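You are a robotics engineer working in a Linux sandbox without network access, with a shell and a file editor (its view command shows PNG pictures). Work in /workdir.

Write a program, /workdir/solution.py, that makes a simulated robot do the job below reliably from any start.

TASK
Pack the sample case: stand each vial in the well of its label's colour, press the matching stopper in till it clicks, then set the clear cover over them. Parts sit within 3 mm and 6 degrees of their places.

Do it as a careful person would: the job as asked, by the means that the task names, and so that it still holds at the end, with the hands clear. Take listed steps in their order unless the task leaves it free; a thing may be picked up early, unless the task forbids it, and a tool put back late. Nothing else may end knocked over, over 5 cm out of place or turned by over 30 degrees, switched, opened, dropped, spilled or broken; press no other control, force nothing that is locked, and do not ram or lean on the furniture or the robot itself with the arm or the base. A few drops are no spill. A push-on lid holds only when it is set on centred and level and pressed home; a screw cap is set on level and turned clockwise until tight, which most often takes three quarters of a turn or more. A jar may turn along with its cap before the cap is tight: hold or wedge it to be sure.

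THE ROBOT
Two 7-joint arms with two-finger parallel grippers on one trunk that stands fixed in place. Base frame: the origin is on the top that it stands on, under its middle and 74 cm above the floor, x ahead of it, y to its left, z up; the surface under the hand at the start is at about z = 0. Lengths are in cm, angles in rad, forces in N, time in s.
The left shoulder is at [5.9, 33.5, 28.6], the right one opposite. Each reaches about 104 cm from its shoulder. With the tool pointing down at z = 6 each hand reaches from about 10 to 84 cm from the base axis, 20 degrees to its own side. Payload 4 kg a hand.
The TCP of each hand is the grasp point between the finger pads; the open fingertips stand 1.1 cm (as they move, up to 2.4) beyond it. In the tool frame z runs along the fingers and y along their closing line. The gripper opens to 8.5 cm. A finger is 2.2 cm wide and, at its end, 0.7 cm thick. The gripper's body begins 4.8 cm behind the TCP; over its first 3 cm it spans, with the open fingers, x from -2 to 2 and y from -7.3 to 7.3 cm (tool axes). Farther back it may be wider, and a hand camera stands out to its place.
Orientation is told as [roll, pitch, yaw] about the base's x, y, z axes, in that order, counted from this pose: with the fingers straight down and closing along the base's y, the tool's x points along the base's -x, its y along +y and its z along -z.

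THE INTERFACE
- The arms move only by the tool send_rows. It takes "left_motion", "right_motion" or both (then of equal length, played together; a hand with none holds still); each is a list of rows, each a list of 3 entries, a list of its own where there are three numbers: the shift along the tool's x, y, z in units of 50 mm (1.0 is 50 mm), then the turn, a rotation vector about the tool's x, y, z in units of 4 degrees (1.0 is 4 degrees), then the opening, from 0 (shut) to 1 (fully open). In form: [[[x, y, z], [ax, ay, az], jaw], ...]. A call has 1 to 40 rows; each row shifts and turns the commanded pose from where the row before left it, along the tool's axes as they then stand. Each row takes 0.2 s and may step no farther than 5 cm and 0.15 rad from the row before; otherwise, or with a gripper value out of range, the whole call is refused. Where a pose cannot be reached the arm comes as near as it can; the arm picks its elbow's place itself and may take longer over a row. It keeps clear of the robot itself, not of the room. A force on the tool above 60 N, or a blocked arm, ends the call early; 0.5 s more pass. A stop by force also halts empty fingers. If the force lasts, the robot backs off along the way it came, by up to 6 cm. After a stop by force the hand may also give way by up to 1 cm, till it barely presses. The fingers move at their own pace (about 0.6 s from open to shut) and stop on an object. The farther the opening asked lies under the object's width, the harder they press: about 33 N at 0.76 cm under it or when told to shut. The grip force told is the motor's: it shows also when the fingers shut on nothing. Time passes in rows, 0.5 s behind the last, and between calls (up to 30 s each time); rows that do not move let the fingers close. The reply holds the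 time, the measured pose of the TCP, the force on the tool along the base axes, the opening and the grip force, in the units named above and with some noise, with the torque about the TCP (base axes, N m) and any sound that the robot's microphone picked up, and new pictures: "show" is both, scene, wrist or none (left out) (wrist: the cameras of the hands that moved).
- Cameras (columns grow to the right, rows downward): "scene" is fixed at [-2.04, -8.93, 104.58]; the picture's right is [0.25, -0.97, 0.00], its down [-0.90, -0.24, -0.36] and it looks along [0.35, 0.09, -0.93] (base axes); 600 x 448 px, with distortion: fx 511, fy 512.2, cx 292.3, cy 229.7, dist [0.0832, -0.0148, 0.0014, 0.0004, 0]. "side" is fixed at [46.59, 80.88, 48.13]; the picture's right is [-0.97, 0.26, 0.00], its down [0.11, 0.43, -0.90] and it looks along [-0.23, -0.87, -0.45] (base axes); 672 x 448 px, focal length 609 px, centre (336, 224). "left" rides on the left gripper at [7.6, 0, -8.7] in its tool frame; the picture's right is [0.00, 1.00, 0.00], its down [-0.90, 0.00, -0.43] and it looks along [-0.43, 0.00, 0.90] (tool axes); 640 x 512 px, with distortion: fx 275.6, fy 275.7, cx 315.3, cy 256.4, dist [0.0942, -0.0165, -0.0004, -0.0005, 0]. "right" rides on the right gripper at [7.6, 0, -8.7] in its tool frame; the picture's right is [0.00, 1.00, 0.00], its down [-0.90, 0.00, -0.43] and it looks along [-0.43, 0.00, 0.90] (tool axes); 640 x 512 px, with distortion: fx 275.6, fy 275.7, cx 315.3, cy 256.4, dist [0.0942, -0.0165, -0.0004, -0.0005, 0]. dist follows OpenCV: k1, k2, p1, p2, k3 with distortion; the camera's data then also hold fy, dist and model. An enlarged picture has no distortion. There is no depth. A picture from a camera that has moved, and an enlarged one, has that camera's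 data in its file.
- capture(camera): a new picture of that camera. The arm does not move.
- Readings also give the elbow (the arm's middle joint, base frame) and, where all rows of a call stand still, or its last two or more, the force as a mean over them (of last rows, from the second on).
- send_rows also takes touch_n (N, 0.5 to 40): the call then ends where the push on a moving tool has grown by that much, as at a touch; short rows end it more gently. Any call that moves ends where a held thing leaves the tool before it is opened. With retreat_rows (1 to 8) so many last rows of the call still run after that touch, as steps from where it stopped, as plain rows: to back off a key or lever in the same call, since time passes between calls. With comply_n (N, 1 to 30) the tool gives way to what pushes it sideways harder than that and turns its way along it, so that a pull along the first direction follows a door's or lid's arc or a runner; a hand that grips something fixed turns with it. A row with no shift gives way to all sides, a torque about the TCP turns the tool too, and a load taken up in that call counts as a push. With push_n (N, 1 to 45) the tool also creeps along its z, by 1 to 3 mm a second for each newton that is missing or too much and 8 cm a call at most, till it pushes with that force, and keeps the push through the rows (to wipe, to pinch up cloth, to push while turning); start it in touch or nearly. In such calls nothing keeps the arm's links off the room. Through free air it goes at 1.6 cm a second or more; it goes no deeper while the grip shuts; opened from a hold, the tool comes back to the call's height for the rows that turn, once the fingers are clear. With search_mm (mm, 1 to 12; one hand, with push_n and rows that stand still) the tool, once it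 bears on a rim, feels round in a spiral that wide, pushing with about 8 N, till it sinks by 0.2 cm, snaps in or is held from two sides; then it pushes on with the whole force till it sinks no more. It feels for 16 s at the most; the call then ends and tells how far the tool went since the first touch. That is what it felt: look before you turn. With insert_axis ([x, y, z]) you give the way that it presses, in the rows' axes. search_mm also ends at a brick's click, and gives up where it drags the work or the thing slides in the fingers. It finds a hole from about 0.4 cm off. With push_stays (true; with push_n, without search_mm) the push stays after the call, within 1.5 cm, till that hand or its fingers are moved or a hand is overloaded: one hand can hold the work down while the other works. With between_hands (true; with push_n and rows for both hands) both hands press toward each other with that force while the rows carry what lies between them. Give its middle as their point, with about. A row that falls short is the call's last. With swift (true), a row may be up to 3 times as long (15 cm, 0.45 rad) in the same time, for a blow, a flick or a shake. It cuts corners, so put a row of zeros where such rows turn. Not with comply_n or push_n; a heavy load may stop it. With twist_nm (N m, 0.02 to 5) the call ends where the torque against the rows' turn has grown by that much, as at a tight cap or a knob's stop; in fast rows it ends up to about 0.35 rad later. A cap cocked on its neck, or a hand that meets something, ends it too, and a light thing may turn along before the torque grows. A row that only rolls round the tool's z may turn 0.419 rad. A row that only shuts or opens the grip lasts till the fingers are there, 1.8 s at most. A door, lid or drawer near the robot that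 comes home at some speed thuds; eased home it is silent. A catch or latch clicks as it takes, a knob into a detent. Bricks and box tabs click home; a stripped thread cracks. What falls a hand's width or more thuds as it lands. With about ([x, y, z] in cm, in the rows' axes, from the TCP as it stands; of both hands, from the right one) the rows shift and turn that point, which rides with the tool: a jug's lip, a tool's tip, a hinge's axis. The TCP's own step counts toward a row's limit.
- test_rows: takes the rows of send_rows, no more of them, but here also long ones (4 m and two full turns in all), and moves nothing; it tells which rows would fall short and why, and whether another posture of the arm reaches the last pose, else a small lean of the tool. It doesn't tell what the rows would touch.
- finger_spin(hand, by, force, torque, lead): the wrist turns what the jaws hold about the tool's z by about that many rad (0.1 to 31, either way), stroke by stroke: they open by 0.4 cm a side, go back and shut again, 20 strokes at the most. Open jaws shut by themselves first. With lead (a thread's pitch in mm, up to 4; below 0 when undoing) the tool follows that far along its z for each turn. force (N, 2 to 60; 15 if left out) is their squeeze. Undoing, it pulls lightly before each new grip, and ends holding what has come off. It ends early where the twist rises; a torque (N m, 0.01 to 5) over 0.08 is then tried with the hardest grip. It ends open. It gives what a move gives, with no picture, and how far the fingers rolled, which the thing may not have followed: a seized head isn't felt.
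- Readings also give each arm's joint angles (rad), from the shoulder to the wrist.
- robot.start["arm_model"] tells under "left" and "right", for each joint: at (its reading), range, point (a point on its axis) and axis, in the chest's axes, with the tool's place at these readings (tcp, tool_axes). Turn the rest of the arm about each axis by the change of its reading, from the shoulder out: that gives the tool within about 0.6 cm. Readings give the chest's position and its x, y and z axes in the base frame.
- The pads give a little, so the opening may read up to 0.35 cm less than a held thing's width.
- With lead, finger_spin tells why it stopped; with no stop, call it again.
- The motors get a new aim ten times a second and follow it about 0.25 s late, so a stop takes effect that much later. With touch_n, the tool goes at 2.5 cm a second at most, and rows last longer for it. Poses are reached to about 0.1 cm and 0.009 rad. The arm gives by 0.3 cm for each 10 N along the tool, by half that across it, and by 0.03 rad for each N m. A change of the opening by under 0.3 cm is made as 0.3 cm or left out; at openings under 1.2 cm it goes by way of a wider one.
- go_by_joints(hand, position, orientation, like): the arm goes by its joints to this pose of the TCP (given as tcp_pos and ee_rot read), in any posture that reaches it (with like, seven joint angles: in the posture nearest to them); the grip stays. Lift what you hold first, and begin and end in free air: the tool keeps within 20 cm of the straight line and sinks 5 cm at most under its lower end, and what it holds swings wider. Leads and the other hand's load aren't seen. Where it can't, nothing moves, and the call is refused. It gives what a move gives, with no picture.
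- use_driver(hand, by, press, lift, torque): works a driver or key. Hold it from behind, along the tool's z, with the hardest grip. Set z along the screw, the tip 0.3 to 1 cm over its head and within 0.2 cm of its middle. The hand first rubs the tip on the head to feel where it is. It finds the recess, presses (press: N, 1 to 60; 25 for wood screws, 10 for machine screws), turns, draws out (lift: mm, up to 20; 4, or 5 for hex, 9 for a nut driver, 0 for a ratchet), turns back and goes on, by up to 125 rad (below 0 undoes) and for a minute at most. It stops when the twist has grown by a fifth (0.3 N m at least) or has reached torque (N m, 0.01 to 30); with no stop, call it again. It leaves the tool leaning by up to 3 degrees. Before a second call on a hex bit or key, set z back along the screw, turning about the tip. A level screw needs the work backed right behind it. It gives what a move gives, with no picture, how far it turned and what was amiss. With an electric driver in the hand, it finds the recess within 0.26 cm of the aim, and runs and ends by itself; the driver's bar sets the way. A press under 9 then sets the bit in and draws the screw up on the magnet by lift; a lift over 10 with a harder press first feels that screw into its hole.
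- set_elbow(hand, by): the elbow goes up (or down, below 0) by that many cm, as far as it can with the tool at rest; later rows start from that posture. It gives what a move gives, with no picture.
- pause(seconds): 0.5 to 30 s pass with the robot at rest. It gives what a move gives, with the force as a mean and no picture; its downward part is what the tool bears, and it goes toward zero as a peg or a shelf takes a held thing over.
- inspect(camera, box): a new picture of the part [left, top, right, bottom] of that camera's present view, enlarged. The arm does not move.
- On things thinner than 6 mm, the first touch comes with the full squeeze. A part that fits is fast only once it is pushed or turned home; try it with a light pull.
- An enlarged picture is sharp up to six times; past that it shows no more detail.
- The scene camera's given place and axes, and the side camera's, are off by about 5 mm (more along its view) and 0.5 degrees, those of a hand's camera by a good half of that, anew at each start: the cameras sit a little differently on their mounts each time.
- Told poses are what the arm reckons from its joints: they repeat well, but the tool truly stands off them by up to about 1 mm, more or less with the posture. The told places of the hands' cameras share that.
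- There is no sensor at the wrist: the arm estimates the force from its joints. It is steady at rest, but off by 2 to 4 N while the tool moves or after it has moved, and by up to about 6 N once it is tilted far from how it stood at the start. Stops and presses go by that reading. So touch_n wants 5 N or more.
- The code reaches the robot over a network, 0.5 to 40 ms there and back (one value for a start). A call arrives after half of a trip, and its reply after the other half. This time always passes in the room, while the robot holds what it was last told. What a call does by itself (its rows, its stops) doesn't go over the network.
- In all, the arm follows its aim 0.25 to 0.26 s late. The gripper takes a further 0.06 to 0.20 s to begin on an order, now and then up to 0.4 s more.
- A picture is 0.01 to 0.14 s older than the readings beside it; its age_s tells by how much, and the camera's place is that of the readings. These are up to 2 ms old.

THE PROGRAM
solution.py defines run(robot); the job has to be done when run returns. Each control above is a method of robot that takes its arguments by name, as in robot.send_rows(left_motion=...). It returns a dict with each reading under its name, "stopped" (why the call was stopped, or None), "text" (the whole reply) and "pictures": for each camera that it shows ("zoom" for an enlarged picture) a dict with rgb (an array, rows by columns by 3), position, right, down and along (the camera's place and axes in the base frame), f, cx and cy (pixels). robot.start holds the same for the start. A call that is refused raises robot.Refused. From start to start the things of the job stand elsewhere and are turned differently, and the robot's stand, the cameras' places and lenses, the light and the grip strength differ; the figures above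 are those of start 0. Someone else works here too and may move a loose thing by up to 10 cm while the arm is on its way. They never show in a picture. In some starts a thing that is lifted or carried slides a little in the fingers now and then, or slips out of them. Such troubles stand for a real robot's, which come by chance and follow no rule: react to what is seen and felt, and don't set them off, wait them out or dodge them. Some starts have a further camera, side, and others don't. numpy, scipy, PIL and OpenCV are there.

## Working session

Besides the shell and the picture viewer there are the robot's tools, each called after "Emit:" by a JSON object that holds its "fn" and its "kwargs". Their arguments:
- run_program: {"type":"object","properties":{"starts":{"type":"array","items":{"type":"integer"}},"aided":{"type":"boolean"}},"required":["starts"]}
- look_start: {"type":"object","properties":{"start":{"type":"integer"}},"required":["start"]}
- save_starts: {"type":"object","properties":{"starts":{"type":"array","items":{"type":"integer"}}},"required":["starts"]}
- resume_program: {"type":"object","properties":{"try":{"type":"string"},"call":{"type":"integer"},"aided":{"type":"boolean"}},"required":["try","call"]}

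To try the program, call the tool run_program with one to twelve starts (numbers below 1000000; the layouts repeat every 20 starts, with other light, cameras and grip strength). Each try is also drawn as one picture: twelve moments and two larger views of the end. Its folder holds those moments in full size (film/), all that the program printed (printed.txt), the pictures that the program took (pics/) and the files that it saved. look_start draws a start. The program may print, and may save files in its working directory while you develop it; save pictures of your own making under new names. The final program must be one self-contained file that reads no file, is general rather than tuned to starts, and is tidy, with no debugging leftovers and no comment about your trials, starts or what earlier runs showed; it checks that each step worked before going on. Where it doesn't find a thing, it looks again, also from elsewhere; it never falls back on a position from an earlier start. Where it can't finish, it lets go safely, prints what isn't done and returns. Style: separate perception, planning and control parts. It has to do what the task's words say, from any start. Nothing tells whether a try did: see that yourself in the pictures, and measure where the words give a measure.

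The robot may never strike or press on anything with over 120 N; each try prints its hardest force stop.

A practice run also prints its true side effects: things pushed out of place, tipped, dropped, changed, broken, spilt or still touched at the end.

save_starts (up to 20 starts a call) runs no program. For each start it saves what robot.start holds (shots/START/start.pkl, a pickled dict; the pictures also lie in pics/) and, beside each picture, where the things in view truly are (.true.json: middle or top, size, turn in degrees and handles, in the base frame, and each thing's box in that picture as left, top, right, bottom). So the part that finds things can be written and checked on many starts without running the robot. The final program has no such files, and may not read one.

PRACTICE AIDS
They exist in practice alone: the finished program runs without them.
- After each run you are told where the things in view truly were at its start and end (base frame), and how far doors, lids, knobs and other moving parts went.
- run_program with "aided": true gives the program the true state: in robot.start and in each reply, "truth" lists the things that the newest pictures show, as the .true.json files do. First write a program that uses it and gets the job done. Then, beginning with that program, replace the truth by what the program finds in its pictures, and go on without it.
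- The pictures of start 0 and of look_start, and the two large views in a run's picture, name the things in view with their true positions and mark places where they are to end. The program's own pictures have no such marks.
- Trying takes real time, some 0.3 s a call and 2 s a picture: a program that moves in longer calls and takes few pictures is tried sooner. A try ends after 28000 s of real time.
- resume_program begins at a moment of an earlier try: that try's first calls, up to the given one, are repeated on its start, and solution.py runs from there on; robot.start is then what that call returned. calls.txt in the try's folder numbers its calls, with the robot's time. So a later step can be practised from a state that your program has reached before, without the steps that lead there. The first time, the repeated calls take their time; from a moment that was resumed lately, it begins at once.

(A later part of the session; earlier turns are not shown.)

```bash
cd /workdir && for d in runs/023_* runs/024_*; do echo "== $d: $(tr '\n' '|' < $d/printed.txt | cut -c1-300)"; done
```

```text
== runs/023_start100: Done: the case is packed and covered.|
== runs/023_start101: Setback: the red stopper is not where it was.|Setback: the left arm found no way.|Done: the case is packed and covered.|
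== runs/023_start102: Done: the case is packed and covered.|
== runs/023_start103: Setback: the black stopper is not where it was.|Done: the case is packed and covered.|
== runs/023_start104: Done: the case is packed and covered.|
== runs/023_start105: Done: the case is packed and covered.|
== runs/023_start106: Done: the case is packed and covered.|
== runs/023_start107: Done: the case is packed and covered.|
== runs/023_start108: Done: the case is packed and covered.|
== runs/023_start109: Done: the case is packed and covered.|
== runs/024_start110: Done: the case is packed and covered.|
== runs/024_start111: Done: the case is packed and covered.|
== runs/024_start112: Done: the case is packed and covered.|
== runs/024_start113: Done: the case is packed and covered.|
== runs/024_start114: Done: the case is packed and covered.|
== runs/024_start115: Done: the case is packed and covered.|
== runs/024_start116: Done: the case is packed and covered.|
== runs/024_start117: Done: the case is packed and covered.|
== runs/024_start118: Done: the case is packed and covered.|
== runs/024_start119: Done: the case is packed and covered.|
```

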